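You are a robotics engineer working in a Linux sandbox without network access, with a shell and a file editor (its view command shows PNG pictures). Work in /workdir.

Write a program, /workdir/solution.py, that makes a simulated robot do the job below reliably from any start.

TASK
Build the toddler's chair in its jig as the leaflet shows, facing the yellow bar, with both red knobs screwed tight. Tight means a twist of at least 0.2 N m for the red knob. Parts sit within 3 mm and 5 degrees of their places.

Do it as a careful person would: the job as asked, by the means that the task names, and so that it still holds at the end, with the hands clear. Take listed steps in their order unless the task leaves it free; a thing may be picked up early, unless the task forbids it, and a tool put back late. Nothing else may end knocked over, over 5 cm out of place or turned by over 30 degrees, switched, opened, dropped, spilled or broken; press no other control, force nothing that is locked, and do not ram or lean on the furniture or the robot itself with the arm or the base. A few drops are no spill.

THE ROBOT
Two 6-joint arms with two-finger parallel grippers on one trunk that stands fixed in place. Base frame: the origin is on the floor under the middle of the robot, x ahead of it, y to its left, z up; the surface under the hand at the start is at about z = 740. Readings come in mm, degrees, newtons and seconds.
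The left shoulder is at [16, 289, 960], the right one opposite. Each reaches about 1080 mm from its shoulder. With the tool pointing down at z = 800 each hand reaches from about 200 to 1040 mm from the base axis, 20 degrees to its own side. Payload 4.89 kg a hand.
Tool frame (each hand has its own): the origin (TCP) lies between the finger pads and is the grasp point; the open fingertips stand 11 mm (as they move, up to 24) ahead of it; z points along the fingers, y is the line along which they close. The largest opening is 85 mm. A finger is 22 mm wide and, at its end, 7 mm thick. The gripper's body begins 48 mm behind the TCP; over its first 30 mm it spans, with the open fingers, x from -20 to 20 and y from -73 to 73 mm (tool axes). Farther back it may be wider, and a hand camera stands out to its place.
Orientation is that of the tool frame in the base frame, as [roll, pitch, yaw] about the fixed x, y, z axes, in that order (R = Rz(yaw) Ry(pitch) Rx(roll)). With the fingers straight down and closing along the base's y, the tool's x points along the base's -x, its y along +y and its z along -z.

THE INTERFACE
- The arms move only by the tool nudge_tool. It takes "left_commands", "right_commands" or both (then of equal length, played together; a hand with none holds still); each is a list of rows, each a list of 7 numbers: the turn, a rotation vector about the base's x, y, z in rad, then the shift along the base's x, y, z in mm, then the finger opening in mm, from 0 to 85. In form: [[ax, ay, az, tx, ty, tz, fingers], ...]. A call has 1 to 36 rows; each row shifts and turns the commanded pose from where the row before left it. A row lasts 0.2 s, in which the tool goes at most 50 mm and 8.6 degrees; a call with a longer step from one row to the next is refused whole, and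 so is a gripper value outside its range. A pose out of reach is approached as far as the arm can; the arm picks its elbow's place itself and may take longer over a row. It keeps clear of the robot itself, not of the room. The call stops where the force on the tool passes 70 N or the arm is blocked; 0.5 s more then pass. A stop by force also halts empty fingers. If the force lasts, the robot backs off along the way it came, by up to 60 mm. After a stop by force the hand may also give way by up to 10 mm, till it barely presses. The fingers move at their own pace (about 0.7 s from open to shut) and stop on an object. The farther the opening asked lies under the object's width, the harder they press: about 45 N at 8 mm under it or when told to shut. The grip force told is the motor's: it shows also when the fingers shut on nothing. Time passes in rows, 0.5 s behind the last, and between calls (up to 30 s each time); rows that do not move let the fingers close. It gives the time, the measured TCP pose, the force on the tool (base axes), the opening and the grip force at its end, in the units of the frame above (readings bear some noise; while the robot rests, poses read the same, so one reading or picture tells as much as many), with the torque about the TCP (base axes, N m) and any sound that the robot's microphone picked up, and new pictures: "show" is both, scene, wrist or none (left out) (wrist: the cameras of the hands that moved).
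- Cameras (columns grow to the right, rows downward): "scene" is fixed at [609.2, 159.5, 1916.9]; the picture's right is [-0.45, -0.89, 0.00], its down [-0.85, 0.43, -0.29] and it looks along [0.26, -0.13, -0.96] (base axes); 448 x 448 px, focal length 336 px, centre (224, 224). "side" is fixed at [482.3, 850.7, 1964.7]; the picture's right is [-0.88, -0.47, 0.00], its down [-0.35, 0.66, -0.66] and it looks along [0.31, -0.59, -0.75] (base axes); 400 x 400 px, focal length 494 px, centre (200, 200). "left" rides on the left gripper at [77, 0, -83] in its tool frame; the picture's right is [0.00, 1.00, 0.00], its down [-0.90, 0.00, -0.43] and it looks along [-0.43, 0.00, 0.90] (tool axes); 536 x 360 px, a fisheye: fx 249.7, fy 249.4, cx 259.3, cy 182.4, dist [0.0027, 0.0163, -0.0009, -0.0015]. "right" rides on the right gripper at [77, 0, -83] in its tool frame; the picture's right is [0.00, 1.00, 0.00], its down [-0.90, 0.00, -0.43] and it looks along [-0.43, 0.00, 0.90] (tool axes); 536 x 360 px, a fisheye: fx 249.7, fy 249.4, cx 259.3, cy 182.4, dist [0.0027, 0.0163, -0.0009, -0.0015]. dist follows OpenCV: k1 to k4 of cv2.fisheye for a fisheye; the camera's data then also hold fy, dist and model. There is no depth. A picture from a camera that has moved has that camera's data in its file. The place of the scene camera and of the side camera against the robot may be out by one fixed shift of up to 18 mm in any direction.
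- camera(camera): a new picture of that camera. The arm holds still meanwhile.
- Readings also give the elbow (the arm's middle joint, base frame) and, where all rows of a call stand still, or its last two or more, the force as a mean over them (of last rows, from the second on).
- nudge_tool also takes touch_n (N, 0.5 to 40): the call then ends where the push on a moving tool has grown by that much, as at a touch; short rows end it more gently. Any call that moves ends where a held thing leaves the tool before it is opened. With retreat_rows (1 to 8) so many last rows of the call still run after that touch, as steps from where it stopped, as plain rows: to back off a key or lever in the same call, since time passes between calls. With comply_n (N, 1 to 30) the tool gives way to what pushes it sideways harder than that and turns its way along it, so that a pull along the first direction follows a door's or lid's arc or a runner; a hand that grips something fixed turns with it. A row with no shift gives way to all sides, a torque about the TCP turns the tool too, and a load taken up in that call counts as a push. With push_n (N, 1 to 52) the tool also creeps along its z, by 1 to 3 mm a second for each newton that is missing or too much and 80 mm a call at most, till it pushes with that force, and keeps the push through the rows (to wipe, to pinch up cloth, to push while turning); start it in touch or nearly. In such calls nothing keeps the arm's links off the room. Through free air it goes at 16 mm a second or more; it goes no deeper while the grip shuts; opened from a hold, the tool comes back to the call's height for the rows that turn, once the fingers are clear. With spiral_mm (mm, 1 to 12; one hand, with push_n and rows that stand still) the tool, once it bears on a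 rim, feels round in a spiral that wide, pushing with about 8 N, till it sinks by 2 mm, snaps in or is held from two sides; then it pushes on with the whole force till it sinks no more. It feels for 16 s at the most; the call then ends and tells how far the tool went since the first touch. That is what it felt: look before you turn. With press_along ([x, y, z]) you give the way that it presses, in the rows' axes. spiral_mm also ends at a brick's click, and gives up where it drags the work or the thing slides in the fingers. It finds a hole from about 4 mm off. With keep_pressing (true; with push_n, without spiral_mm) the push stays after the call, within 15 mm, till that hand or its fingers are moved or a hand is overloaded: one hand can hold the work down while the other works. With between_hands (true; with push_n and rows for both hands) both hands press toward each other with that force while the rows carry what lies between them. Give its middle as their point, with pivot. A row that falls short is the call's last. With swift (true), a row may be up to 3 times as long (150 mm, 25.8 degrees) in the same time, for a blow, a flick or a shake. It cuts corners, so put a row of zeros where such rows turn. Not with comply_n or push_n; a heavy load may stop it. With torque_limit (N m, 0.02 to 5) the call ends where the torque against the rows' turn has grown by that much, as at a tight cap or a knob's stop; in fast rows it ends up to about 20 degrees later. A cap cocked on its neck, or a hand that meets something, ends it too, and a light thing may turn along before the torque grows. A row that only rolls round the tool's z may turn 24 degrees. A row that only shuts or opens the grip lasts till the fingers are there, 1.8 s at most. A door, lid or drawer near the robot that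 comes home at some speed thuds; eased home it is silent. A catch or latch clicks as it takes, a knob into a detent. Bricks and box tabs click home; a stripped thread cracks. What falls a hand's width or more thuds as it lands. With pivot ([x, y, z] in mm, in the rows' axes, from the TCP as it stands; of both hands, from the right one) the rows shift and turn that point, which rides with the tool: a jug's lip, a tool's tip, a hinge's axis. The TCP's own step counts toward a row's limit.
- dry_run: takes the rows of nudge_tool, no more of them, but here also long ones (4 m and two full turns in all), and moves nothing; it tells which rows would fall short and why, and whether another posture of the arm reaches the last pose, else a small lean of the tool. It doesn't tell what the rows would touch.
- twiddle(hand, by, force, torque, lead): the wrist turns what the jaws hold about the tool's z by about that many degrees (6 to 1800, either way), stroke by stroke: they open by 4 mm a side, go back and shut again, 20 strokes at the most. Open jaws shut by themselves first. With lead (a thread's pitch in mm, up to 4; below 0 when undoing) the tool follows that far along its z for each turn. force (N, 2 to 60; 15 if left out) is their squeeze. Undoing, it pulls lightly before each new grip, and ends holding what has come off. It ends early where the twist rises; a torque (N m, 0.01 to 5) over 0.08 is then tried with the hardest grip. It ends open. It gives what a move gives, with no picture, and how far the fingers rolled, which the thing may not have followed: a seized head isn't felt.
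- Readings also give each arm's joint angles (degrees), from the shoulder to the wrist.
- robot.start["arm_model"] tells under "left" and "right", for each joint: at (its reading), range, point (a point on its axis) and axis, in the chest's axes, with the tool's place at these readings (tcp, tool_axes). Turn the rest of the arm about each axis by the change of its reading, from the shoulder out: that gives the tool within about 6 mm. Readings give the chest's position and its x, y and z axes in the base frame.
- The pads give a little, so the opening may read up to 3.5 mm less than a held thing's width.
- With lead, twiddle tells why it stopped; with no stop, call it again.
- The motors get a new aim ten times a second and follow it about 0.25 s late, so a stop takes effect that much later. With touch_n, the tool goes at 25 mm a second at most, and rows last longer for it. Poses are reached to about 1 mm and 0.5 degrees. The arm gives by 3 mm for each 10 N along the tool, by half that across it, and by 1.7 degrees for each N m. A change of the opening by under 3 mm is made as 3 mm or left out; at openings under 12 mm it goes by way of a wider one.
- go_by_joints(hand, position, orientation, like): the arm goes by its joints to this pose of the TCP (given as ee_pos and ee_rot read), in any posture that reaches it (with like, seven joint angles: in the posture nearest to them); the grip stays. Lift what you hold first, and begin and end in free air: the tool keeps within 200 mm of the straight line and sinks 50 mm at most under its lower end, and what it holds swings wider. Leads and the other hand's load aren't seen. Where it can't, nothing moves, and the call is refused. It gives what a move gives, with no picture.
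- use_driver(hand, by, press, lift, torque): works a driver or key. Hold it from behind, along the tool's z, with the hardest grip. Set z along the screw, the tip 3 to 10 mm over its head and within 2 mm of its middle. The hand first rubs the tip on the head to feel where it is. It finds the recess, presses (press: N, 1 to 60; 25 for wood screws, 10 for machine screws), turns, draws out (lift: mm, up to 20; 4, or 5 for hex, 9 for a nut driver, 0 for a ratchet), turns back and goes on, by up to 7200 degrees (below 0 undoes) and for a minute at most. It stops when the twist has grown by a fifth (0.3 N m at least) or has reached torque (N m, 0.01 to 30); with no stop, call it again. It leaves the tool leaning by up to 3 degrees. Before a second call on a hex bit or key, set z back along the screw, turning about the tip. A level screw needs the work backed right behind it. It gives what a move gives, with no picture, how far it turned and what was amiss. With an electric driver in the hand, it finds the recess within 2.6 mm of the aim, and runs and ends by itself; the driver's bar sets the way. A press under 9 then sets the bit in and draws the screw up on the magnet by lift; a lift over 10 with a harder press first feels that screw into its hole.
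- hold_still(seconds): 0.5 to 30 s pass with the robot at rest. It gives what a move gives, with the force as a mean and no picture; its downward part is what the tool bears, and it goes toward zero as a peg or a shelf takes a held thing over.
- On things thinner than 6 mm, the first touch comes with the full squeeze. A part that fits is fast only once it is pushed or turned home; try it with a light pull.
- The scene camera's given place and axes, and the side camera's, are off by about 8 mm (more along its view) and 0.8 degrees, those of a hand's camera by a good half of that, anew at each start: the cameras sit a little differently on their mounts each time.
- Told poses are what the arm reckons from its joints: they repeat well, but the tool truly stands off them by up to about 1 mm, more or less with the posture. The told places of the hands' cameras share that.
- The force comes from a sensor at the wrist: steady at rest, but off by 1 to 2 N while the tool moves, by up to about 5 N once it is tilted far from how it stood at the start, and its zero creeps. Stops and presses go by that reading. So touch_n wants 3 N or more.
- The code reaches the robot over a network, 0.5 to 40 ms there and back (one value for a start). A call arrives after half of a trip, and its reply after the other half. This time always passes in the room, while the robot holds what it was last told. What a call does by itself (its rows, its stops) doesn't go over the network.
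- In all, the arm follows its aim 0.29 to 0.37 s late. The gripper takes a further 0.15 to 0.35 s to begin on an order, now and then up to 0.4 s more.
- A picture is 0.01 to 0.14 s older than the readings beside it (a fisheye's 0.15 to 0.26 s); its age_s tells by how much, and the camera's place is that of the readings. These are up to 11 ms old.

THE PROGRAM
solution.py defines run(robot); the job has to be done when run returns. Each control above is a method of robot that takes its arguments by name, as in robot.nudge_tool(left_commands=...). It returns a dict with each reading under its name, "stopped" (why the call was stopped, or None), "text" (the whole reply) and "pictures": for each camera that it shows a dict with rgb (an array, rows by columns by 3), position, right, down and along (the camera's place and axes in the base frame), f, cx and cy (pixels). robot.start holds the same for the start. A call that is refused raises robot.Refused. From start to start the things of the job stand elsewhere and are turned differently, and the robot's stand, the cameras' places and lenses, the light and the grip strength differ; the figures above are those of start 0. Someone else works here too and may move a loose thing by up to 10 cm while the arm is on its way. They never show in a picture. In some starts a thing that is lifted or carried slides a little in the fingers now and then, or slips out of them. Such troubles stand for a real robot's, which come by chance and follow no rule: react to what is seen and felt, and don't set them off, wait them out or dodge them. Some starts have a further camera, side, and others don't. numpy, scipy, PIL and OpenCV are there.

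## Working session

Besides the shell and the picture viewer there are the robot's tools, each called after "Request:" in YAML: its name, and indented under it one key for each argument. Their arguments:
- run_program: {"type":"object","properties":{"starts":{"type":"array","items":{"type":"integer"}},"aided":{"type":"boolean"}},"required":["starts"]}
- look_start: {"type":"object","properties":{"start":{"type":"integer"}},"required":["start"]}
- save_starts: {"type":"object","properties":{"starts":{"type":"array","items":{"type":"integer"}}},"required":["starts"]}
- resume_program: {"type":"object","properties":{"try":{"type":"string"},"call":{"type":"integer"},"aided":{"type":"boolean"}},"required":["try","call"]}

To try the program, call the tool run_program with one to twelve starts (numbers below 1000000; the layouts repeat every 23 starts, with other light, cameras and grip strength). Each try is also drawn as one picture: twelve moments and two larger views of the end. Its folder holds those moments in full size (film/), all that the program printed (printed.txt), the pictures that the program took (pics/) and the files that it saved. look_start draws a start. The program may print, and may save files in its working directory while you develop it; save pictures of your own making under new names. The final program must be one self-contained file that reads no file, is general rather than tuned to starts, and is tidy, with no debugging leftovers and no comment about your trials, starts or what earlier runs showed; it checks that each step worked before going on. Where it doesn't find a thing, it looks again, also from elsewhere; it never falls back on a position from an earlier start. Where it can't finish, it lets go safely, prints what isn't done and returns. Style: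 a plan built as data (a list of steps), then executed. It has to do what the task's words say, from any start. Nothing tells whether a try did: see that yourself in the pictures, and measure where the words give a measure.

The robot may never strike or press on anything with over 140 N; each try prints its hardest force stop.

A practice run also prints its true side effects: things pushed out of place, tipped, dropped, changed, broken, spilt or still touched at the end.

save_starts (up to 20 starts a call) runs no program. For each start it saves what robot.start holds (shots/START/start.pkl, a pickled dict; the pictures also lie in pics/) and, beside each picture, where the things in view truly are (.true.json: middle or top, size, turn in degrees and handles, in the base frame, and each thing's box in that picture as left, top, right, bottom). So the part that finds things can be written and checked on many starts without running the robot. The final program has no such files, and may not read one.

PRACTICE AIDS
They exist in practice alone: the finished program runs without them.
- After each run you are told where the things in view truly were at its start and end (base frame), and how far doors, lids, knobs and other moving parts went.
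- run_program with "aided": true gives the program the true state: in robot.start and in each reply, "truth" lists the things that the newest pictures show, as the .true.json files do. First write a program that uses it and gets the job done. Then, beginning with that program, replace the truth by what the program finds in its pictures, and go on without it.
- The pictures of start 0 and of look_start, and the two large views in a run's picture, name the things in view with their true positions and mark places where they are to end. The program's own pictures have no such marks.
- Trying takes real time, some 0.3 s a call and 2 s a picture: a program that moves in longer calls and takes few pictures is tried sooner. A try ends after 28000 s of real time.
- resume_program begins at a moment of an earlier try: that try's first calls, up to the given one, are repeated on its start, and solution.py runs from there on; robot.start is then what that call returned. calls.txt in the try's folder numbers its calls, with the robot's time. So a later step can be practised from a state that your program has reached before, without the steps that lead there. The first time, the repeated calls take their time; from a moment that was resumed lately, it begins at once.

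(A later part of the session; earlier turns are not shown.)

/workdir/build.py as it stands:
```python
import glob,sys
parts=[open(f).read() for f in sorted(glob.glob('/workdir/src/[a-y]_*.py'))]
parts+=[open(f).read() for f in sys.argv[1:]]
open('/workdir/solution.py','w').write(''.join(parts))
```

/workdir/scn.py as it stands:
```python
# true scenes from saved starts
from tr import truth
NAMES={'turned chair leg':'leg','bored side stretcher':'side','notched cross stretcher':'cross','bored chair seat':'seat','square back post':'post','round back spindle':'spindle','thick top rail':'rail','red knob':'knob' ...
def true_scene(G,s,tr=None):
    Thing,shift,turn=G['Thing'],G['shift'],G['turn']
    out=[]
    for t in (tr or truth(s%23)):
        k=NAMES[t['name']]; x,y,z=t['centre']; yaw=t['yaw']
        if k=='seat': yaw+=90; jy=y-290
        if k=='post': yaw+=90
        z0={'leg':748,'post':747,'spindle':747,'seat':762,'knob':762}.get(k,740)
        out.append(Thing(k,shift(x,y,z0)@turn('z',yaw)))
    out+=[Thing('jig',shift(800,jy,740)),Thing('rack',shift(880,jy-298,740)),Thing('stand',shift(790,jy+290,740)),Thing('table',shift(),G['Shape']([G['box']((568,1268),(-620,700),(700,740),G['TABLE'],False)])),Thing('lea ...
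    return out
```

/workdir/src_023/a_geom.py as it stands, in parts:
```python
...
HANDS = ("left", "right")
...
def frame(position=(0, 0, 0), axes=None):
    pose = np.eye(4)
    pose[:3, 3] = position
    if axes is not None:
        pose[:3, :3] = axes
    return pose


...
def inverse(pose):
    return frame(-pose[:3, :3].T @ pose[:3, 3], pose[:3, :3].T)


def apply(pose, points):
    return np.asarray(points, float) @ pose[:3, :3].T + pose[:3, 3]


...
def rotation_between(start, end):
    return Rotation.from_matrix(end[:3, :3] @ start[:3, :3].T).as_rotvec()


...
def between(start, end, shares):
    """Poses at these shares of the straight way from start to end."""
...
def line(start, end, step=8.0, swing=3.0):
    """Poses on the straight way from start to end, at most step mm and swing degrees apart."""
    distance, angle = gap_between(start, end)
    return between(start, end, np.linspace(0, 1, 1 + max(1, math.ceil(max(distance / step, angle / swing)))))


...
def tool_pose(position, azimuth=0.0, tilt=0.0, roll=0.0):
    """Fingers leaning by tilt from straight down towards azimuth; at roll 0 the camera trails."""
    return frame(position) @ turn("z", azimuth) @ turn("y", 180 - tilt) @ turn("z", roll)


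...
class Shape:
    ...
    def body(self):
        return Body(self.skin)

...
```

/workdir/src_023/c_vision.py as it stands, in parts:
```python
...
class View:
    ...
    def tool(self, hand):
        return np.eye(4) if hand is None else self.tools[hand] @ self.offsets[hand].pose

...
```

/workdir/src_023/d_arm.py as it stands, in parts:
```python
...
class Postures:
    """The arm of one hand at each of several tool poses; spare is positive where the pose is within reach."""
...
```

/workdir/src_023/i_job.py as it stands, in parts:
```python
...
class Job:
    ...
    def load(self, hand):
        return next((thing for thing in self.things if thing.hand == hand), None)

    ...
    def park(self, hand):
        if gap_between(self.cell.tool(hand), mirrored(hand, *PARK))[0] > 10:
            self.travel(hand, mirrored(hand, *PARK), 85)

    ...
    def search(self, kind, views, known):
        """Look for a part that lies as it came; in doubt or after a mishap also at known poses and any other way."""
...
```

```bash
cd /workdir && tail -32 runs/022_start19/solution.py | cut -c1-200; cut -c1-400 runs/022_start19/printed.txt | head -20
```

```text
]
ATTEMPTS = 6


def run(robot):
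    """Work through the plan; after a mishap go through it anew, passing over what is done."""
    job, mishaps = Job(robot), collections.Counter()
    while max(mishaps.values(), default=0) < ATTEMPTS:
        try:
            for step in PLAN:
                step.action(job, *step.arguments)
            print("The chair is built.")
            return
        except Mishap as mishap:
            print(f"{step.name}: {mishap}")
            mishaps[step] += 1
            job.blame()
    with contextlib.suppress(Mishap):
        job.clear_hands()
    print("Not done:", ", ".join(job.undone()) or "checking the chair")


def run(robot):
    cell = Cell(robot); np.set_printoptions(suppress=True, precision=1)
    t = cell.tool("left")
    end, dev, rv = ((631.5, 320.3, 837.3, 139.1, -30.7, 17.), (-3.1, -120.1, 31.5), (39.87, 0.11, -64.02)) if t[2, 3] < 1000 else ((794.2, 4.3, 949., -156.7, -56.5, -32.9), (-11.7, 51.4, 21.6), (12.7,
    goal = frame(np.subtract(end[:3], dev), Rotation.from_rotvec(-np.radians(rv)).as_matrix() @ Rotation.from_euler("xyz", end[3:], degrees=True).as_matrix())
    poses = between(t, goal, np.linspace(0, 1, 31))
    rows = [[*rotation_between(a, b).tolist(), *(b - a)[:3, 3].tolist(), cell.openings["left"]] for a, b in zip(poses, poses[1:])]
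    r = robot.dry_run(left_commands=rows); print({k: v for k, v in r.items() if k not in ("truth", "pictures")})
    print(Postures("left", poses).spare, cell.reply["left_joint angles"])
    r = robot.nudge_tool(left_commands=rows); print(r["stopped"], r["text"][:900])
{'stopped': None, 'text': 'left hand would fall short: row 18, 19, 20, 21, 22, 23, 24, 25, 26, 27, 28, 29, 30 (row 18: joint 6 at its end (1 is at the shoulder); short by 4.0 mm and 3.0 degrees; another posture of the arm reaches the last pose)', 'left hand would fall short': 'row 18, 19, 20, 21, 22, 23, 24, 25, 26, 27, 28, 29, 30 (row 18: joint 6 at its end (1 is at the shoulder); short by 4.0 mm
[194.4 185.4 176.2 167.  157.5 147.8 137.7 127.3 116.4 104.9  92.9  80.1
  66.6  52.2  36.9  20.6   3.3 -15.  -34.2 -17.8   2.9  23.8  26.5  25.6
  25.6  26.2  27.3  28.8  30.6  32.7  35.1] [13.2, 26.1, 0.0, 97.7, 124.4, 90.1, 103.1]
None time: 445.6
left_ee_pos: [631.1, 320.3, 837.8]
left_ee_rot: [138.9, -31.1, 17.0]
left_contact_force: [0.0, -0.2, -1.0]
left_ft_torque: [-0.04, -0.1, 0.05]
left_finger_gap: 39.9
left_finger_force: 0.1
left_joint angles: [-21.2, 31.0, 0.0, 133.2, 192.1, 46.9, 175.1]
left_elbow: [267.0, 493.0, 1324.0]
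left hand out of reach, approached as far as the arm can: row 18 (row 18: joint 6 at its end (1 is at the shoulder); short by 4.0 mm and 3.0 degrees)
right_ee_pos: [560.4, -479.7, 1120.2]
right_ee_rot: [-180.0, 10.0, 179.7]
right_contact_force: [0.0, -0.1, -0.2]
right_ft_torque: [0.02, 0.0, 0.01]
right_finger_gap: 85.2
right_finger_force: 0.1
```

```bash
cd /workdir && cat > probe2.py <<'E'


import pickle, time
def run(robot):
    job = Job(robot); cell = job.cell
    for hand in HANDS: job.park(hand)
    rng = np.random.default_rng(int(robot.start["left_ee_pos"][0] * 10)); out = []; t0 = time.time()
    def rp(p): return frame(p[:3], Rotation.from_euler("xyz", p[3:], degrees=True).as_matrix())
    def test(hand, nodes):
        poses = [cell.tool(hand)]
        for node in nodes: poses += list(between(poses[-1], node, np.linspace(0, 1, 1 + 36 // len(nodes))[1:]))
        if Postures(hand, poses).spare.min() < 0 and len(nodes) == 1: return
        rows = [[*rotation_between(a, b).tolist(), *(b - a)[:3, 3].tolist(), 85.0] for a, b in zip(poses, poses[1:])]
        text = robot.dry_run(**{hand + "_commands": rows})["text"]
        out.append((hand, np.array(poses), text)); return text
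    for hand, a, b, dev, rv in (("right", (649.8, -35.7, 999.9, -156.8, 40.3, -134.7), (747, -34.5, 931.5, -166.2, 57.8, 154.9), (-35.2, .5, 24.5), (-3.79, 6.47, 23.03)),
                                ("right", (683.1, -51.1, 1149.7, -174.7, 65.7, 155.9), (683.1, -51., 1149.6, -174.6, 65.7, 155.9), (-133.1, .4, 32.6), (-67.94, 56.34, 38.95)),
                                ("left", (489.9, 480.3, 1120.1, -179.8, 9.9, 179.9), (470.1, -38.1, 814.6, 170.5, -58.4, 35.3), (1.1, 29, 17.2), (-5.05, -.84, 7.13))):
        goal = frame(np.subtract(b[:3], dev), Rotation.from_rotvec(-np.radians(rv)).as_matrix() @ rp(b)[:3, :3])
        print(test(hand, [rp(a), goal])[-200:], Postures(hand, line(rp(a), goal, 20, 10)).spare.round())
    while len(out) < 500 and time.time() - t0 < 400:
        hand = HANDS[rng.integers(2)]; side = 1 if hand == "left" else -1
        p = rng.uniform((380, -300, 780), (850, 600, 1200)) * (1, side, 1)
        test(hand, [tool_pose(p, rng.uniform(-130, 130), rng.uniform(0, 115), rng.uniform(-180, 180))])
    pickle.dump(out, open("dry.pkl", "wb")); print(len(out))
E
python build.py probe2.py
```

```text
(no output)
```

Request:
run_program:
  starts: [100,101,102]

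```text
start 100: the program ran to its end; ended at 28 s after 502 calls; force stops 0; side effects: none; picture: runs/024_start100/film.png
truly, at the start (base frame, mm): turned chair leg middle [844.0, -118.0, 823.0], turned -90.0 degrees; turned chair leg middle [844.0, -184.0, 823.0], turned -90.0 degrees; turned chair leg middle [844.0, -250.0, 823.0], turned -90.0 degrees; turned chair leg middle [844.0, -316.0, 823.0], turned -90.0 degrees; bored side stretcher middle [685.0, -321.0, 748.0], turned -95.0 degrees; bored side stretcher middle [689.0, -139.0, 748.0], turned -43.0 degrees; notched cross stretcher middle [1001.0, 429.0, 748.0], turned -109.0 degrees; bored chair seat middle [790.0, 340.0, 770.0], turned -90.0 degrees; square back post middle [916.0, -118.0, 852.0], turned -90.0 degrees; square back post middle [916.0, -184.0, 852.0], turned -90.0 degrees; round back spindle middle [916.0, -255.0, 837.0], turned -90.0 degrees; round back spindle middle [916.0, -317.0, 837.0], turned -90.0 degrees; round back spindle middle [916.0, -379.0, 837.0], turned -90.0 degrees; thick top rail middle [1061.0, 66.0, 757.0], turned 146.0 degrees; red knob middle [844.0, -382.0, 774.0], turned -90.0 degrees; red knob middle [798.0, -392.0, 774.0], turned -85.0 degrees
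truly, at the end (base frame, mm): turned chair leg middle [844.0, -118.0, 823.0], turned -90.0 degrees; turned chair leg middle [844.0, -184.0, 823.0], turned -90.0 degrees; turned chair leg middle [844.0, -250.0, 823.0], turned -90.0 degrees; turned chair leg middle [844.0, -316.0, 823.0], turned -90.0 degrees; bored side stretcher middle [685.0, -321.0, 748.0], turned -95.0 degrees; bored side stretcher middle [689.0, -139.0, 748.0], turned -43.0 degrees; notched cross stretcher middle [1001.0, 429.0, 748.0], turned -109.0 degrees; bored chair seat middle [790.0, 340.0, 770.0], turned -90.0 degrees; square back post middle [916.0, -118.0, 852.0], turned -90.0 degrees; square back post middle [916.0, -184.0, 852.0], turned -90.0 degrees; round back spindle middle [916.0, -255.0, 837.0], turned -90.0 degrees; round back spindle middle [916.0, -317.0, 837.0], turned -90.0 degrees; round back spindle middle [916.0, -379.0, 837.0], turned -90.0 degrees; thick top rail middle [1061.0, 66.0, 757.0], turned 146.0 degrees; red knob middle [844.0, -382.0, 774.0], turned -90.0 degrees; red knob middle [798.0, -392.0, 774.0], turned -85.0 degrees
right hand would fall short: row 32, 33, 34, 35, 36 (row 32: the arm would meet the robot's body; short by 7.0 mm and 4.0 degrees; another posture of the arm reaches the last pose) [200. 214. 184. 152. 123.  97.  75.  59.  50.  49.]
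 19, 20, 21, 22, 23, 24, 25, 26, 27, 28, 29, 30, 31, 32, 33, 34, 35, 36 (row 19: the arm would meet the robot's body; short by 8.0 mm and 5.0 degrees; another posture of the arm reaches the last pose) [63. 60. 56. 52. 48. 43. 38. 34. 29. 25. 21.]
the arm would meet the robot's body; short by 4.0 mm and 1.0 degrees; no clear posture reaches the last pose from here; it does with the tool turned by [-7.0, -3.0, -13.0] degrees about the base axes) [133. 131. 130. 130. 131. 134. 137. 130. 125. 121. 117. 114. 112. 111.
 111. 112. 113. 115. 118. 114. 107. 100.  93.  87.  81.  76.  71.  67.
  64.  61.  60.  59.  59.]
500

start 101: the program ran to its end; ended at 16 s after 502 calls; force stops 0; side effects: none; picture: runs/024_start101/film.png
truly, at the start (base frame, mm): turned chair leg middle [844.0, -168.0, 823.0], turned -90.0 degrees; turned chair leg middle [844.0, -234.0, 823.0], turned -90.0 degrees; turned chair leg middle [844.0, -300.0, 823.0], turned -90.0 degrees; turned chair leg middle [844.0, -366.0, 823.0], turned -90.0 degrees; bored side stretcher middle [703.0, -534.0, 748.0], turned 9.0 degrees; bored side stretcher middle [736.0, -275.0, 748.0], turned -102.0 degrees; notched cross stretcher middle [975.0, 58.0, 748.0], turned 70.0 degrees; bored chair seat middle [790.0, 290.0, 770.0], turned -90.0 degrees; square back post middle [916.0, -168.0, 852.0], turned -90.0 degrees; square back post middle [916.0, -234.0, 852.0], turned -90.0 degrees; round back spindle middle [916.0, -305.0, 837.0], turned -90.0 degrees; round back spindle middle [916.0, -367.0, 837.0], turned -90.0 degrees; round back spindle middle [916.0, -429.0, 837.0], turned -90.0 degrees; thick top rail middle [966.0, 307.0, 757.0], turned -85.0 degrees; red knob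 middle [843.0, -433.0, 774.0], turned -95.0 degrees; red knob middle [784.0, -432.0, 774.0], turned -90.0 degrees
truly, at the end (base frame, mm): turned chair leg middle [844.0, -168.0, 823.0], turned -90.0 degrees; turned chair leg middle [844.0, -234.0, 823.0], turned -90.0 degrees; turned chair leg middle [844.0, -300.0, 823.0], turned -90.0 degrees; turned chair leg middle [844.0, -366.0, 823.0], turned -90.0 degrees; bored side stretcher middle [703.0, -534.0, 748.0], turned 9.0 degrees; bored side stretcher middle [736.0, -275.0, 748.0], turned -102.0 degrees; notched cross stretcher middle [975.0, 58.0, 748.0], turned 70.0 degrees; bored chair seat middle [790.0, 290.0, 770.0], turned -90.0 degrees; square back post middle [916.0, -168.0, 852.0], turned -90.0 degrees; square back post middle [916.0, -234.0, 852.0], turned -90.0 degrees; round back spindle middle [916.0, -305.0, 837.0], turned -90.0 degrees; round back spindle middle [916.0, -367.0, 837.0], turned -90.0 degrees; round back spindle middle [916.0, -429.0, 837.0], turned -90.0 degrees; thick top rail middle [966.0, 307.0, 757.0], turned -85.0 degrees; red knob middle [843.0, -433.0, 774.0], turned -95.0 degrees; red knob middle [784.0, -432.0, 774.0], turned -90.0 degrees
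right hand would fall short: row 32, 33, 34, 35, 36 (row 32: the arm would meet the robot's body; short by 6.0 mm and 3.0 degrees; another posture of the arm reaches the last pose) [200. 214. 184. 152. 123.  97.  75.  59.  50.  49.]
 19, 20, 21, 22, 23, 24, 25, 26, 27, 28, 29, 30, 31, 32, 33, 34, 35, 36 (row 19: the arm would meet the robot's body; short by 5.0 mm and 4.0 degrees; another posture of the arm reaches the last pose) [63. 60. 56. 52. 48. 43. 38. 34. 29. 25. 21.]
left hand would fall short: row 36 (row 36: the arm would meet the robot's body; short by 36.0 mm and 10.0 degrees; another posture of the arm reaches the last pose) [133. 131. 130. 130. 131. 134. 137. 130. 125. 121. 117. 114. 112. 111.
 111. 112. 113. 115. 118. 114. 107. 100.  93.  87.  81.  76.  71.  67.
  64.  61.  60.  59.  59.]
500

start 102: the program ran to its end; ended at 8 s after 502 calls; force stops 0; side effects: none; picture: runs/024_start102/film.png
truly, at the start (base frame, mm): turned chair leg middle [844.0, -168.0, 823.0], turned -90.0 degrees; turned chair leg middle [844.0, -234.0, 823.0], turned -90.0 degrees; turned chair leg middle [844.0, -300.0, 823.0], turned -90.0 degrees; turned chair leg middle [844.0, -366.0, 823.0], turned -90.0 degrees; bored side stretcher middle [646.0, -105.0, 748.0], turned 78.0 degrees; bored side stretcher middle [1031.0, -370.0, 748.0], turned -117.0 degrees; notched cross stretcher middle [1006.0, 237.0, 748.0], turned -90.0 degrees; bored chair seat middle [790.0, 290.0, 770.0], turned -90.0 degrees; square back post middle [916.0, -168.0, 852.0], turned -90.0 degrees; square back post middle [916.0, -234.0, 852.0], turned -90.0 degrees; round back spindle middle [916.0, -305.0, 837.0], turned -90.0 degrees; round back spindle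 middle [916.0, -367.0, 837.0], turned -90.0 degrees; round back spindle middle [916.0, -429.0, 837.0], turned -90.0 degrees; thick top rail middle [945.0, 340.0, 757.0], turned -97.0 degrees; red knob middle [850.0, -417.0, 774.0], turned -86.0 degrees; red knob middle [802.0, -441.0, 774.0], turned -86.0 degrees
truly, at the end (base frame, mm): turned chair leg middle [844.0, -168.0, 823.0], turned -90.0 degrees; turned chair leg middle [844.0, -234.0, 823.0], turned -90.0 degrees; turned chair leg middle [844.0, -300.0, 823.0], turned -90.0 degrees; turned chair leg middle [844.0, -366.0, 823.0], turned -90.0 degrees; bored side stretcher middle [646.0, -105.0, 748.0], turned 78.0 degrees; bored side stretcher middle [1031.0, -370.0, 748.0], turned -117.0 degrees; notched cross stretcher middle [1006.0, 237.0, 748.0], turned -90.0 degrees; bored chair seat middle [790.0, 290.0, 770.0], turned -90.0 degrees; square back post middle [916.0, -168.0, 852.0], turned -90.0 degrees; square back post middle [916.0, -234.0, 852.0], turned -90.0 degrees; round back spindle middle [916.0, -305.0, 837.0], turned -90.0 degrees; round back spindle middle [916.0, -367.0, 837.0], turned -90.0 degrees; round back spindle middle [916.0, -429.0, 837.0], turned -90.0 degrees; thick top rail middle [945.0, 340.0, 757.0], turned -97.0 degrees; red knob middle [850.0, -417.0, 774.0], turned -86.0 degrees; red knob middle [802.0, -441.0, 774.0], turned -86.0 degrees
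right hand would fall short: row 32, 33, 34, 35, 36 (row 32: the arm would meet the robot's body; short by 6.0 mm and 3.0 degrees; another posture of the arm reaches the last pose) [200. 214. 184. 152. 123.  97.  75.  59.  50.  49.]
 19, 20, 21, 22, 23, 24, 25, 26, 27, 28, 29, 30, 31, 32, 33, 34, 35, 36 (row 19: the arm would meet the robot's body; short by 5.0 mm and 3.0 degrees; another posture of the arm reaches the last pose) [63. 60. 56. 52. 48. 43. 38. 34. 29. 25. 21.]
left hand would fall short: row 36 (row 36: the arm would meet the robot's body; short by 36.0 mm and 10.0 degrees; another posture of the arm reaches the last pose) [133. 131. 130. 130. 131. 134. 137. 130. 125. 121. 117. 114. 112. 111.
 111. 112. 113. 115. 118. 114. 107. 100.  93.  87.  81.  76.  71.  67.
  64.  61.  60.  59.  59.]
500
```

```bash
cd /workdir && cat > t/d1.py <<'E'
from lib import *
import re
D=[r for s in (100,101,102) for r in pickle.load(open(f'runs/024_start{s}/dry.pkl','rb'))[3:]]
C=collections.Counter(); bad=[]; good=[]
for h,P,t in D:
    m=re.search(r'\(row (\d+): ([^;]*)',t); C[m.group(2) if m else t[:40]]+=1
    k=int(m.group(1)) if m else 37
    good+=[(h,p) for p in P[:max(k-1,0)]]
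    if m and 'body' in m.group(2): bad.append((h,P[k]))
print(C)
def feats(L):
    out=[]
    for h in HANDS:
        P=np.array([p for hh,p in L if hh==h]); A=Postures(h,P); s=np.array([1,1 if h=='left' else -1,1])
        out.append((h,P,A))
    return out
pickle.dump((good,bad),open('v/body.pkl','wb'))
for h,P,A in feats(bad):
    s=np.array([1,1 if h=='left' else -1,1])
    for i in range(min(len(P),22)):
        fe,bend,wr=A.links[2][1][i],A.links[3][1][i],A.links[4][1][i]
        loc=lambda q:apply(inverse(P[i]),q).round()
        print(h[0],(P[i,:3,3]*s).round(),'wrist',(wr*s).round(),'fe',(fe*s).round(),'fe in tool',loc(fe),'elb',loc(A.links[2][0][i]))
E
./py t/d1.py | sed -E 's/\. */ /g; s/ +/ /g'
```

```text
Counter({'every row is in reach': 1434, "the arm would meet the robot's body": 56, 'the arm would meet the other arm': 1})
l [482 306 910 ] wrist [ 388 122 1036 ] fe [ 353 286 1029 ] fe in tool [ -38 116 -128 ] elb [-273 370 -311 ]
l [772 110 845 ] wrist [718 -95 961 ] fe [ 703 66 1002 ] fe in tool [ -15 121 -128 ] elb [ 173 466 -127 ]
l [525 400 919 ] wrist [569 169 978 ] fe [ 546 312 1063 ] fe in tool [ 39 -111 -123 ] elb [-130 -462 -76 ]
l [ 573 202 1157 ] wrist [ 443 32 1270 ] fe [ 429 197 1250 ] fe in tool [ 59 -103 -124 ] elb [ 219 -448 -219 ]
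l [640 138 987 ] wrist [ 511 -29 1107 ] fe [ 500 137 1091 ] fe in tool [ 46 111 -126 ] elb [ 136 466 -267 ]
l [642 35 840 ] wrist [415 -49 841 ] fe [500 55 741 ] fe in tool [ 21 118 -126 ] elb [-330 -33 -212 ]
l [ 541 440 1161 ] wrist [ 557 225 1269 ] fe [ 480 369 1305 ] fe in tool [ 29 -115 -124 ] elb [-148 -464 -94 ]
l [ 518 191 1136 ] wrist [ 546 -46 1174 ] fe [ 597 80 1271 ] fe in tool [ -68 113 -139 ] elb [233 195 98 ]
l [ 505 244 1040 ] wrist [ 400 66 1166 ] fe [ 382 232 1166 ] fe in tool [ 45 113 -128 ] elb [ 216 447 -242 ]
l [ 590 397 1154 ] wrist [ 615 165 1216 ] fe [ 580 309 1293 ] fe in tool [ 52 101 -119 ] elb [431 83 -19 ]
l [ 768 412 1115 ] wrist [ 634 212 1100 ] fe [ 664 343 1001 ] fe in tool [ 40 -110 -122 ] elb [ 326 131 -241 ]
l [729 442 937 ] wrist [834 224 953 ] fe [ 831 359 1052 ] fe in tool [ 94 -76 -127 ] elb [-174 -291 62 ]
l [ 595 365 1055 ] wrist [ 539 166 1181 ] fe [ 473 320 1175 ] fe in tool [ -27 119 -128 ] elb [ -81 490 -243 ]
l [ 740 554 1093 ] wrist [ 663 335 1161 ] fe [ 593 464 1080 ] fe in tool [ -14 118 -125 ] elb [-328 257 -314 ]
l [ 639 -146 863 ] wrist [ 452 -241 984 ] fe [493 -84 946 ] fe in tool [ -46 114 -129 ] elb [-280 369 -314 ]
l [ 745 453 1074 ] wrist [ 645 233 1088 ] fe [640 368 990 ] fe in tool [ 62 -91 -116 ] elb [ 325 178 -225 ]
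l [ 592 559 1048 ] wrist [ 578 350 1169 ] fe [ 467 471 1138 ] fe in tool [ -32 118 -128 ] elb [-212 423 -296 ]
l [606 424 799 ] wrist [658 190 830 ] fe [646 327 925 ] fe in tool [ 64 93 -118 ] elb [448 145 -62 ]
l [ 597 84 1186 ] wrist [ 394 -38 1237 ] fe [ 438 100 1155 ] fe in tool [ 62 -93 -118 ] elb [ 424 -75 -266 ]
l [ 538 239 1160 ] wrist [ 481 10 1212 ] fe [ 499 156 1292 ] fe in tool [ 61 93 -117 ] elb [436 30 -22 ]
l [504 558 882 ] wrist [428 338 946 ] fe [358 463 861 ] fe in tool [ -7 -121 -127 ] elb [ 334 43 -228 ]
l [ 741 474 1140 ] wrist [ 718 270 1267 ] fe [ 622 406 1253 ] fe in tool [ -23 120 -128 ] elb [ 18 503 -204 ]
r [538 448 853 ] wrist [594 234 953 ] fe [ 528 375 1013 ] fe in tool [ 6 121 -127 ] elb [-125 487 -177 ]
r [526 205 934 ] wrist [ 471 -3 1046 ] fe [ 471 156 1097 ] fe in tool [ -4 -123 -129 ] elb [ 174 -471 -159 ]
r [ 738 428 1125 ] wrist [ 667 219 1224 ] fe [ 592 362 1181 ] fe in tool [ 67 96 -123 ] elb [ 353 326 -261 ]
r [ 421 -39 1164 ] wrist [ 241 -141 1291 ] fe [ 305 14 1287 ] fe in tool [ 16 -121 -128 ] elb [ 207 -459 -183 ]
r [ 691 79 1138 ] wrist [ 513 -48 1242 ] fe [ 521 109 1183 ] fe in tool [ -5 -123 -129 ] elb [-133 -447 -308 ]
r [580 235 843 ] wrist [478 59 974 ] fe [450 223 966 ] fe in tool [ -43 -116 -130 ] elb [-287 -354 -323 ]
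r [799 295 861 ] wrist [693 111 976 ] fe [641 264 933 ] fe in tool [ 53 110 -128 ] elb [ 349 277 -324 ]
r [ 485 143 1110 ] wrist [ 444 -92 1147 ] fe [ 510 28 1243 ] fe in tool [ -46 -114 -129 ] elb [ 280 -231 54 ]
r [ 732 574 1113 ] wrist [ 787 366 1224 ] fe [ 676 489 1251 ] fe in tool [ 44 -110 -124 ] elb [ 383 -306 -104 ]
r [576 132 993 ] wrist [ 474 -43 1125 ] fe [ 472 123 1140 ] fe in tool [ 28 -121 -130 ] elb [ 220 -452 -215 ]
r [ 660 247 1058 ] wrist [ 641 29 1162 ] fe [ 616 185 1216 ] fe in tool [ 16 -120 -127 ] elb [ 343 -328 -66 ]
r [ 614 438 1019 ] wrist [ 603 231 1144 ] fe [ 518 374 1152 ] fe in tool [ 6 -122 -127 ] elb [ 91 -492 -224 ]
r [422 547 978 ] wrist [ 454 335 1090 ] fe [ 338 455 1094 ] fe in tool [ 61 101 -123 ] elb [ 303 381 -252 ]
r [ 641 559 1161 ] wrist [ 562 334 1202 ] fe [ 511 463 1109 ] fe in tool [ -45 -108 -122 ] elb [-393 -42 -290 ]
r [632 41 948 ] wrist [ 526 -143 1064 ] fe [ 538 21 1093 ] fe in tool [ 49 110 -126 ] elb [ 47 500 -165 ]
r [ 785 380 1195 ] wrist [ 772 153 1278 ] fe [ 704 302 1311 ] fe in tool [ 56 96 -117 ] elb [-52 469 -65 ]
r [437 543 994 ] wrist [ 439 335 1117 ] fe [ 324 455 1097 ] fe in tool [ 34 -117 -128 ] elb [ 14 -467 -302 ]
r [ 567 -27 1066 ] wrist [ 397 -145 1192 ] fe [ 430 18 1171 ] fe in tool [ -30 -119 -129 ] elb [-106 -482 -256 ]
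r [784 445 947 ] wrist [ 738 237 1061 ] fe [ 651 377 1035 ] fe in tool [ 57 105 -125 ] elb [ 310 362 -278 ]
r [495 -31 998 ] wrist [ 326 -144 1129 ] fe [ 371 17 1119 ] fe in tool [ 34 -119 -130 ] elb [ 136 -471 -269 ]
r [ 552 151 1116 ] wrist [ 688 -42 1171 ] fe [ 725 90 1267 ] fe in tool [ 71 138 -180 ] elb [-103 87 167 ]
r [ 595 -7 1159 ] wrist [ 394 -98 1258 ] fe [ 432 52 1195 ] fe in tool [ 9 -122 -128 ] elb [-104 -450 -309 ]
```

```bash
cd /workdir && ls && wc -l src/*.py && cat src/a_geom.py src/b_parts.py
```

```text
base.py
build.py
dev.py
dimfit.py
dr.sh
ed.py
geo1.py
geo2.py
hooks.py
inject.py
ins.py
lg.sh
lib.py
lint.py
m0.pkl
mont.py
old_c_vision.py
pics
probe.py
probe2.py
py
runs
scn.py
shots
solution.py
src
src_020
src_021
src_023
start0
t
tr.py
trk.py
v
   288 src/a_geom.py
   105 src/b_parts.py
   350 src/c_vision.py
    63 src/d_arm.py
   130 src/e_search.py
   125 src/f_grasp.py
   298 src/g_plan.py
    85 src/h_cell.py
   582 src/i_job.py
    45 src/j_run.py
  2071 total
import collections
import contextlib
import copy
import functools
import itertools
import math

import cv2
import numpy as np
from scipy.ndimage import map_coordinates
from scipy.sparse.csgraph import dijkstra
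from scipy.spatial.transform import Rotation

# ---------------------------------------------------------------------------
# Poses (4 x 4 matrices, millimetres and degrees)
# ---------------------------------------------------------------------------

HANDS = ("left", "right")
UP = np.array([0.0, 0.0, 1.0])


def frame(position=(0, 0, 0), axes=None):
    pose = np.eye(4)
    pose[:3, 3] = position
    if axes is not None:
        pose[:3, :3] = axes
    return pose


def shift(x=0.0, y=0.0, z=0.0):
    return frame((x, y, z))


def turn(axis, degrees):
    i, j = {"x": (1, 2), "y": (2, 0), "z": (0, 1)}[axis]
    c, s = math.cos(math.radians(degrees)), math.sin(math.radians(degrees))
    pose = np.eye(4)
    pose[i, i], pose[i, j], pose[j, i], pose[j, j] = c, -s, s, c
    return pose


def inverse(pose):
    return frame(-pose[:3, :3].T @ pose[:3, 3], pose[:3, :3].T)


def apply(pose, points):
    return np.asarray(points, float) @ pose[:3, :3].T + pose[:3, 3]


def twist(steps):
    """The poses of steps, each a shift (mm) and a rotation vector (rad)."""
    poses = np.tile(np.eye(4), steps.shape[:-1] + (1, 1))
    poses[..., :3, :3], poses[..., :3, 3] = Rotation.from_rotvec(steps[..., 3:]).as_matrix(), steps[..., :3]
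    return poses


def rotation_between(start, end):
    return Rotation.from_matrix(end[:3, :3] @ start[:3, :3].T).as_rotvec()


def gap_between(a, b):
    """Distance and angle between two poses."""
    return np.linalg.norm(a[:3, 3] - b[:3, 3]), math.degrees(np.linalg.norm(rotation_between(a, b)))


def between(start, end, shares):
    """Poses at these shares of the straight way from start to end."""
    shares = np.reshape(shares, (-1, 1))
    poses = np.tile(start, (len(shares), 1, 1))
    poses[:, :3, :3] = Rotation.from_rotvec(shares * rotation_between(start, end)).as_matrix() @ start[:3, :3]
    poses[:, :3, 3] += shares * (end[:3, 3] - start[:3, 3])
    return poses


def line(start, end, step=8.0, swing=3.0):
    """Poses on the straight way from start to end, at most step mm and swing degrees apart."""
    distance, angle = gap_between(start, end)
    return between(start, end, np.linspace(0, 1, 1 + max(1, math.ceil(max(distance / step, angle / swing)))))


def about(point, rotation):
    """The motion that makes a rotation about a point."""
    return frame(point) @ rotation @ frame(-np.asarray(point, float))


def heading(pose):
    return math.degrees(math.atan2(pose[1, 0], pose[0, 0]))


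def lean(pose):
    return math.degrees(math.acos(min(1.0, max(-1.0, pose[2, 2]))))


def other(hand):
    return HANDS[1 - HANDS.index(hand)]


def without(things, *gone):
    return [thing for thing in things if thing not in gone]


def unit(vectors):
    return vectors / (np.linalg.norm(vectors, axis=-1, keepdims=True) + 1e-12)


def dot(a, b):
    return np.einsum("...k,...k->...", a, b)


def tool_pose(position, azimuth=0.0, tilt=0.0, roll=0.0):
    """Fingers leaning by tilt from straight down towards azimuth; at roll 0 the camera trails."""
    return frame(position) @ turn("z", azimuth) @ turn("y", 180 - tilt) @ turn("z", roll)


# ---------------------------------------------------------------------------
# Shapes, made of boxes and cylinders
# ---------------------------------------------------------------------------

WOOD, TABLE, GREY, WHITE, YELLOW, RED, METAL, ROBOT, HOLE, UNKNOWN = range(10)


class Solid:
    def __init__(self, pose, half, material, is_round=False, edges=True):
        self.pose, self.half, self.material = pose, np.array(half, float), material
        self.is_round, self.edges = is_round, edges

    def skin(self):
        """Points that cover the surface."""
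        xs, ys, zs = (np.linspace(-h, h, 2 + int(h / 3.6)) for h in self.half)
        if self.is_round:
            a = np.linspace(0, 2 * math.pi, 6 + int(self.half[0] * 0.8), endpoint=False)
            ring = self.half[0] * np.c_[np.cos(a), np.sin(a)]
            cap = [(x, y) for x in xs for y in ys if math.hypot(x, y) < self.half[0]]
        else:
            ring = [(x, y) for x in xs for y in ys if x in xs[[0, -1]] or y in ys[[0, -1]]]
            cap = list(itertools.product(xs[1:-1], ys[1:-1]))
        return apply(self.pose, [(*p, z) for p in ring for z in zs] + [(*p, z) for p in cap for z in zs[[0, -1]]])

    def edge_samples(self, eye, spacing):
        """Points and tangents on the edges, and on the outline of a round side as seen from eye."""
        points, tangents = [], []
        if self.is_round:
            radius, height = self.half[0], self.half[2]
            a = np.linspace(0, 2 * math.pi, max(12, int(9 * radius / spacing)), endpoint=False)
            for z in (-height, height) if self.edges != "sides" else ():
                points.append(np.c_[radius * np.cos(a), radius * np.sin(a), np.full(len(a), z)])
                tangents.append(np.c_[-np.sin(a), np.cos(a), np.zeros(len(a))])
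            x, y, _ = apply(inverse(self.pose), eye)
            for side in (-1, 1) if self.material != HOLE else ():
                a = math.atan2(y, x) + side * math.acos(min(1.0, radius / (math.hypot(x, y) + 1e-9)))
                z = stations(height, spacing)
                points.append(np.c_[np.tile([radius * math.cos(a), radius * math.sin(a)], (len(z), 1)), z])
                tangents.append(np.tile(UP, (len(z), 1)))
        else:
            for axis, signs in itertools.product(range(3), itertools.product((-1, 1), repeat=2)):
                places = stations(self.half[axis], spacing)
                points.append(np.tile(self.half * np.insert(signs, axis, 0), (len(places), 1)))
                points[-1][:, axis] = places
                tangents.append(np.tile(np.eye(3)[axis], (len(places), 1)))
        return apply(self.pose, np.vstack(points)), np.vstack(tangents) @ self.pose[:3, :3].T


def stations(half, spacing):
    """Sample places along an edge, kept off its corners."""
    count = max(1, round((2 * half - 2) / spacing))
    return ((np.arange(count) + 0.5) / count * 2 - 1) * max(half - 1, 0)


def box(x, y, z, material=WOOD, edges=True):
    """A box from its ranges; a single number is a width about zero."""
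    ranges = np.array([(-r / 2, r / 2) if np.isscalar(r) else sorted(r) for r in (x, y, z)], float)
    return Solid(frame(ranges.mean(1)), (ranges[:, 1] - ranges[:, 0]) / 2, material, False, edges)


def rod(diameter, z, at=(0, 0), material=WOOD, edges=True):
    half = (diameter / 2, diameter / 2, abs(z[1] - z[0]) / 2)
    return Solid(shift(at[0], at[1], (z[0] + z[1]) / 2), half, material, True, edges)


class Body:
    """Surface points gathered in bunches, with a ball round each bunch and one round all."""

    def __init__(self, points):
        label = np.unique(np.floor(points / 24), axis=0, return_inverse=True)[1].ravel()
        sizes = np.bincount(label)
        self.points = np.array([np.resize(points[label == k], (sizes.max(), 3)) for k in range(len(sizes))])
        self.centres = (self.points.min(1) + self.points.max(1)) / 2
        self.radii = np.linalg.norm(self.points - self.centres[:, None], axis=2).max(1)
        self.middle = (points.min(0) + points.max(0)) / 2
        self.radius = np.linalg.norm(points - self.middle, axis=1).max()


class Shape:
    def __init__(self, solids, holes=()):
        self.solids, self.holes = list(solids), list(holes)

    def skin(self):
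        return np.vstack([solid.skin() for solid in self.solids])

    def body(self):
        return Body(self.skin)

    def axis(self):
        """The direction in which it is longest."""
        return np.eye(3)[np.ptp(self.skin, axis=0).argmax()]

    def core(self):
        """Some points spread evenly through the inside."""
        points = np.random.default_rng(0).uniform(self.skin.min(0), self.skin.max(0), (2000, 3))
        return points[Solids([(Thing(None, None, self), np.eye(4))]).distances(points).min(0) < 0][:300]

    def edge_samples(self, eye, spacing):
        samples = [solid.edge_samples(eye, spacing) for solid in self.solids + self.holes if solid.edges]
        return tuple(np.vstack(column) for column in zip(*samples))


class Thing:
    """A shape with a pose: in the base frame, or in the tool frame of the hand that holds it."""

    def __init__(self, kind, pose, shape=None, hand=None):
        self.kind, self.pose, self.shape, self.hand = kind, pose, shape or SHAPES[kind], hand


class Solids:
    """The solids of several (thing, pose) pairs as arrays, for rays and distances."""

    def __init__(self, posed, holes=False):
        rows = [(index, pose @ s.pose, s) for index, (thing, pose) in enumerate(posed)
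                for s in (thing.shape.holes if holes else thing.shape.solids)]
        poses = np.array([r[1] for r in rows]).reshape(-1, 4, 4)
        self.owner = np.array([r[0] for r in rows], int)
        self.axes, self.centre = poses[:, :3, :3], poses[:, :3, 3]
        self.half = np.array([r[2].half for r in rows]).reshape(-1, 3)
        self.is_round = np.array([r[2].is_round for r in rows], bool)
        self.material = np.array([r[2].material for r in rows], int)

    def distances(self, points, which=slice(None)):
        """Signed distances, as chosen solids by points; each solid may have points of its own."""
        local = np.abs((points - self.centre[which][:, None]) @ self.axes[which])
        is_round = self.is_round[which]
        local[is_round, :, 0] = np.hypot(local[is_round, :, 0], local[is_round, :, 1])
        local[is_round, :, 1] = -1e3
        over = local - self.half[which][:, None]
        outside = np.maximum(over, 0)
        return np.sqrt(np.einsum("spk,spk->sp", outside, outside)) + np.minimum(over.max(2), 0)

    def clearances(self, body, poses, limit):
        """How far the body stays from all solids at each pose, up to limit."""
        result = np.full(len(poses), float(limit))
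        axes, places = poses[:, :3, :3].transpose(0, 2, 1), poses[:, None, :3, 3]
        solid, pose = np.nonzero(self.distances((body.middle @ axes) + places[:, 0]) < body.radius + limit)
        pair, bunch = np.nonzero(self.distances(body.centres @ axes[pose] + places[pose], solid) < body.radii + limit)
        solid, pose = solid[pair], pose[pair]
        np.minimum.at(result, pose, self.distances(body.points[bunch] @ axes[pose] + places[pose], solid).min(1))
        return result

    def cast(self, eye, rays):
        """For each ray: distance of the first hit, its solid (-1 for none) and how far the face looks up."""
        best, index, facing = np.full(len(rays), np.inf), np.full(len(rays), -1), np.zeros(len(rays))
        towards = self.centre - eye
        ahead = rays @ towards.T
        size = np.einsum("sk,sk->s", self.half, self.half)
        near = np.einsum("sk,sk->s", towards, towards) - np.maximum(ahead, 0) ** 2 < size
        for s in np.flatnonzero(near.any(0)):
            which = np.flatnonzero(near[:, s])
            origin, d = -towards[s] @ self.axes[s], rays[which] @ self.axes[s]
            d[np.abs(d) < 1e-9] = 1e-9
            t0, t1 = (-self.half[s] - origin) / d, (self.half[s] - origin) / d
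            enter, leave = np.minimum(t0, t1), np.maximum(t0, t1)
            if self.is_round[s]:
                a, b = d[:, 0] ** 2 + d[:, 1] ** 2, d[:, :2] @ origin[:2]
                disc = b * b - a * (origin[:2] @ origin[:2] - self.half[s, 0] ** 2)
                root = np.sqrt(np.maximum(disc, 0))
                enter[:, :2] = np.where(disc > 0, (-b - root) / a, np.inf)[:, None]
                leave[:, :2] = ((-b + root) / a)[:, None]
            face, t = enter.argmax(1), enter.max(1)
            hit = (t < leave.min(1)) & (t > 0) & (t < best[which])
            up = -np.sign(d[np.arange(len(d)), face]) * self.axes[s][2, face]
            if self.is_round[s]:
                side = (origin[:2] + np.where(hit, t, 0)[:, None] * d[:, :2]) @ self.axes[s][2, :2] / self.half[s, 0]
                up = np.where(face < 2, side, up)
            which = which[hit]
            best[which], index[which], facing[which] = t[hit], s, up[hit]
        return best, index, facing


# ---------------------------------------------------------------------------
# The kit. Each part has z up and its origin in the middle of its underside.
# The jig's x points from the yellow bar to the chair's back.
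# ---------------------------------------------------------------------------

TABLE_Z = 740.0
LEG_SPOTS = [(70, 85), (70, -85), (-70, 85), (-70, -85)]
BACK_X, POST_Y, SPINDLE_Y = 101.0, (96.0, -96.0), (48.0, 0.0, -48.0)
SEAT_X = 10.0
RACK_SOCKETS = ([("leg", shift(-36, y, 8)) for y in (130, 64, -2, -68)]
                + [("post", shift(36, y, 7)) for y in (130, 64)]
                + [("spindle", shift(36, y, 7)) for y in (-7, -69, -131)])


def bore(diameter, z, at=(0, 0)):
    return rod(diameter, z, at, HOLE)


SHAPES = {
    "leaflet": Shape([Solid(turn("y", 30) @ shift(1.5, 0, 153), (1.5, 215, 153), WHITE),
                      Solid(turn("y", 30) @ shift(1.3, 0, 153), (1.5, 200, 138), UNKNOWN, edges=False),
                      box((2, 150), 426, (0, 1), WHITE, False)]),
    "jig": Shape([box(200, 236, (0, 26), GREY), box((-116, -100), 120, (0, 28), YELLOW)],
                 [bore(29, (6, 26), at) for at in LEG_SPOTS]),
    "rack": Shape([box((-60, 59), (-160, 156), (0, 22), WHITE), box((-118, -60), (-160, -108), (0, 22), WHITE)]),
    "stand": Shape([box(174, (44, 58), (0, 22), WHITE), box(174, (-58, -44), (0, 22), WHITE),
                    box(60, 88, (0, 3), METAL, False)]),
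    "leg": Shape([rod(28, (0, 50)), rod(22, (50, 133.5)), rod(15, (133.5, 149.5))]),
    "side": Shape([box(180, 36, (0, 8)), box((12.5, 90), 36, (8, 16)), box((-90, -12.5), 36, (8, 16))],
                  [bore(23, (0, 16), (x, 0)) for x in (-70, 70)]),
    "cross": Shape([box(226, 24, (8, 16)), box(133, 24, (0, 8)), box((103.5, 113), 24, (0, 8)),
                    box((-113, -103.5), 24, (0, 8))]),
    "seat": Shape([box(220, 232, (0, 16))],
                  [bore(15.5, (0, 16), (x - SEAT_X, y)) for x, y in LEG_SPOTS]
                  + [bore(10.4, (0, 16), (BACK_X - SEAT_X, y)) for y in SPINDLE_Y]
                  + [Solid(shift(BACK_X - SEAT_X, y, 8), (7.4, 7.4, 8), HOLE) for y in POST_Y]),
    "post": Shape([box(11, 11, (0, 2.5), edges=False), box(14, 14, (2.5, 15)), box(22, 22, (15, 165)),
                   rod(13, (165, 197)), rod(5.5, (197, 211), material=METAL)]),
    "spindle": Shape([rod(6, (0, 180), edges=False), rod(10, (2.5, 177.5)), rod(15.4, (15, 165)),
                      rod(17, (40, 140), edges="sides"), rod(17.8, (65, 115), edges="sides")]),
    "rail": Shape([box(232, 24, (0, 34))],
                  [bore(14, (0, 34), (x, 0)) for x in POST_Y] + [bore(11, (0, 15), (x, 0)) for x in SPINDLE_Y]),
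    "knob": Shape([rod(19, (0, 3), material=RED), rod(27, (3, 18), material=RED),
                   rod(21, (18, 21.5), material=RED), rod(15, (21.5, 25), material=RED)], [bore(14, (0, 3))]),
}
KIT = {"seat": 1, "leg": 4, "post": 2, "spindle": 3, "side": 2, "cross": 1, "rail": 1, "knob": 2}
PEGS, BARS = ("leg", "post", "spindle"), ("side", "cross", "rail")
SYMMETRY = {"leg": 24, "side": 2, "cross": 2, "seat": 1, "spindle": 24, "post": 4, "rail": 2, "knob": 24}

# The attitudes in which each part can rest, the usual one first.
TIPS = {kind: [turn("x", angle) for angle in angles] for kind, angles in {
    "leg": (0, 92), "post": (0, 90), "spindle": (0, 90), "side": (0, 180, 90), "cross": (0, 180, 90),
    "rail": (0, 90, 180), "seat": (0, 180), "knob": (0, 180, 139, 90)}.items()}


def materials_of(kind):
    material = SHAPES[kind].solids[0].material
    return (WHITE, WOOD) if material == WHITE else (material,)


@functools.lru_cache(maxsize=None)
def spins(kind):
    """The turns about its z that leave a part as it is."""
    return np.array([turn("z", 360 * k / SYMMETRY[kind]) for k in range(SYMMETRY[kind])])


def misplacement(kind, pose, goal):
    """Distance and angle by which a part is off a goal, whichever of its like turns it has."""
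    middle = frame(SHAPES[kind].body.middle)
    is_round = SYMMETRY[kind] > 4
    angle = lean(inverse(goal) @ pose) if is_round else min(gap_between(pose, goal @ spin)[1] for spin in spins(kind))
    return gap_between(pose @ middle, goal @ middle)[0], angle


def pad_tip(opening):
    """How far the fingertips stand ahead of the TCP."""
    return math.sqrt(57.15 ** 2 - (opening / 2 - 5.3) ** 2) - 32.6


def link(start, end, width, side):
    """A gripper link between two (y, z) points of the tool frame."""
    (y0, z0), (y1, z1) = start, end
    slope = math.degrees(math.atan2(z1 - z0, side * (y1 - y0)))
    pose = shift(0, side * (y0 + y1) / 2, (z0 + z1) / 2) @ turn("x", slope)
    return Solid(pose, (width / 2, math.hypot(y1 - y0, z1 - z0) / 2 + 4, 6.5), ROBOT)


@functools.lru_cache(maxsize=None)
def gripper_shape(opening):
    """The gripper with its camera, in the tool frame."""
    y, tip = opening / 2, pad_tip(opening)
    heel, openings = tip - 37.5, (0, 25, 40, 85)
    knuckle = np.interp(opening, openings, (56, 61, 62.5, 63)), -np.interp(opening, openings, (67, 74, 78, 90))
    solids = [box(36, 44, (-70, -48), ROBOT), box(40, 86, (-105, -64), ROBOT), rod(76, (-200, -104), material=ROBOT),
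              box((-57, -30), 34, (-125, -83), ROBOT),
              Solid(shift(82, 0, -100) @ turn("y", -25), (14, 17, 13), ROBOT),
              Solid(shift(53, 0, -118) @ turn("y", -25), (18, 12, 5), ROBOT)]
    for side in (-1, 1):
        solids += [box(22, (side * y, side * (y + 7)), (heel, tip), ROBOT),
                   box(20, (side * (y + 7), side * (y + 13)), (heel, tip - 6), ROBOT),
                   link((y + 7, heel - 4), (y + 27, heel - 12), 29, side),
                   link((y + 27, heel - 12), knuckle, 29, side), link((y + 7, heel - 7), (13, -85), 40, side)]
    return Shape(solids)
```

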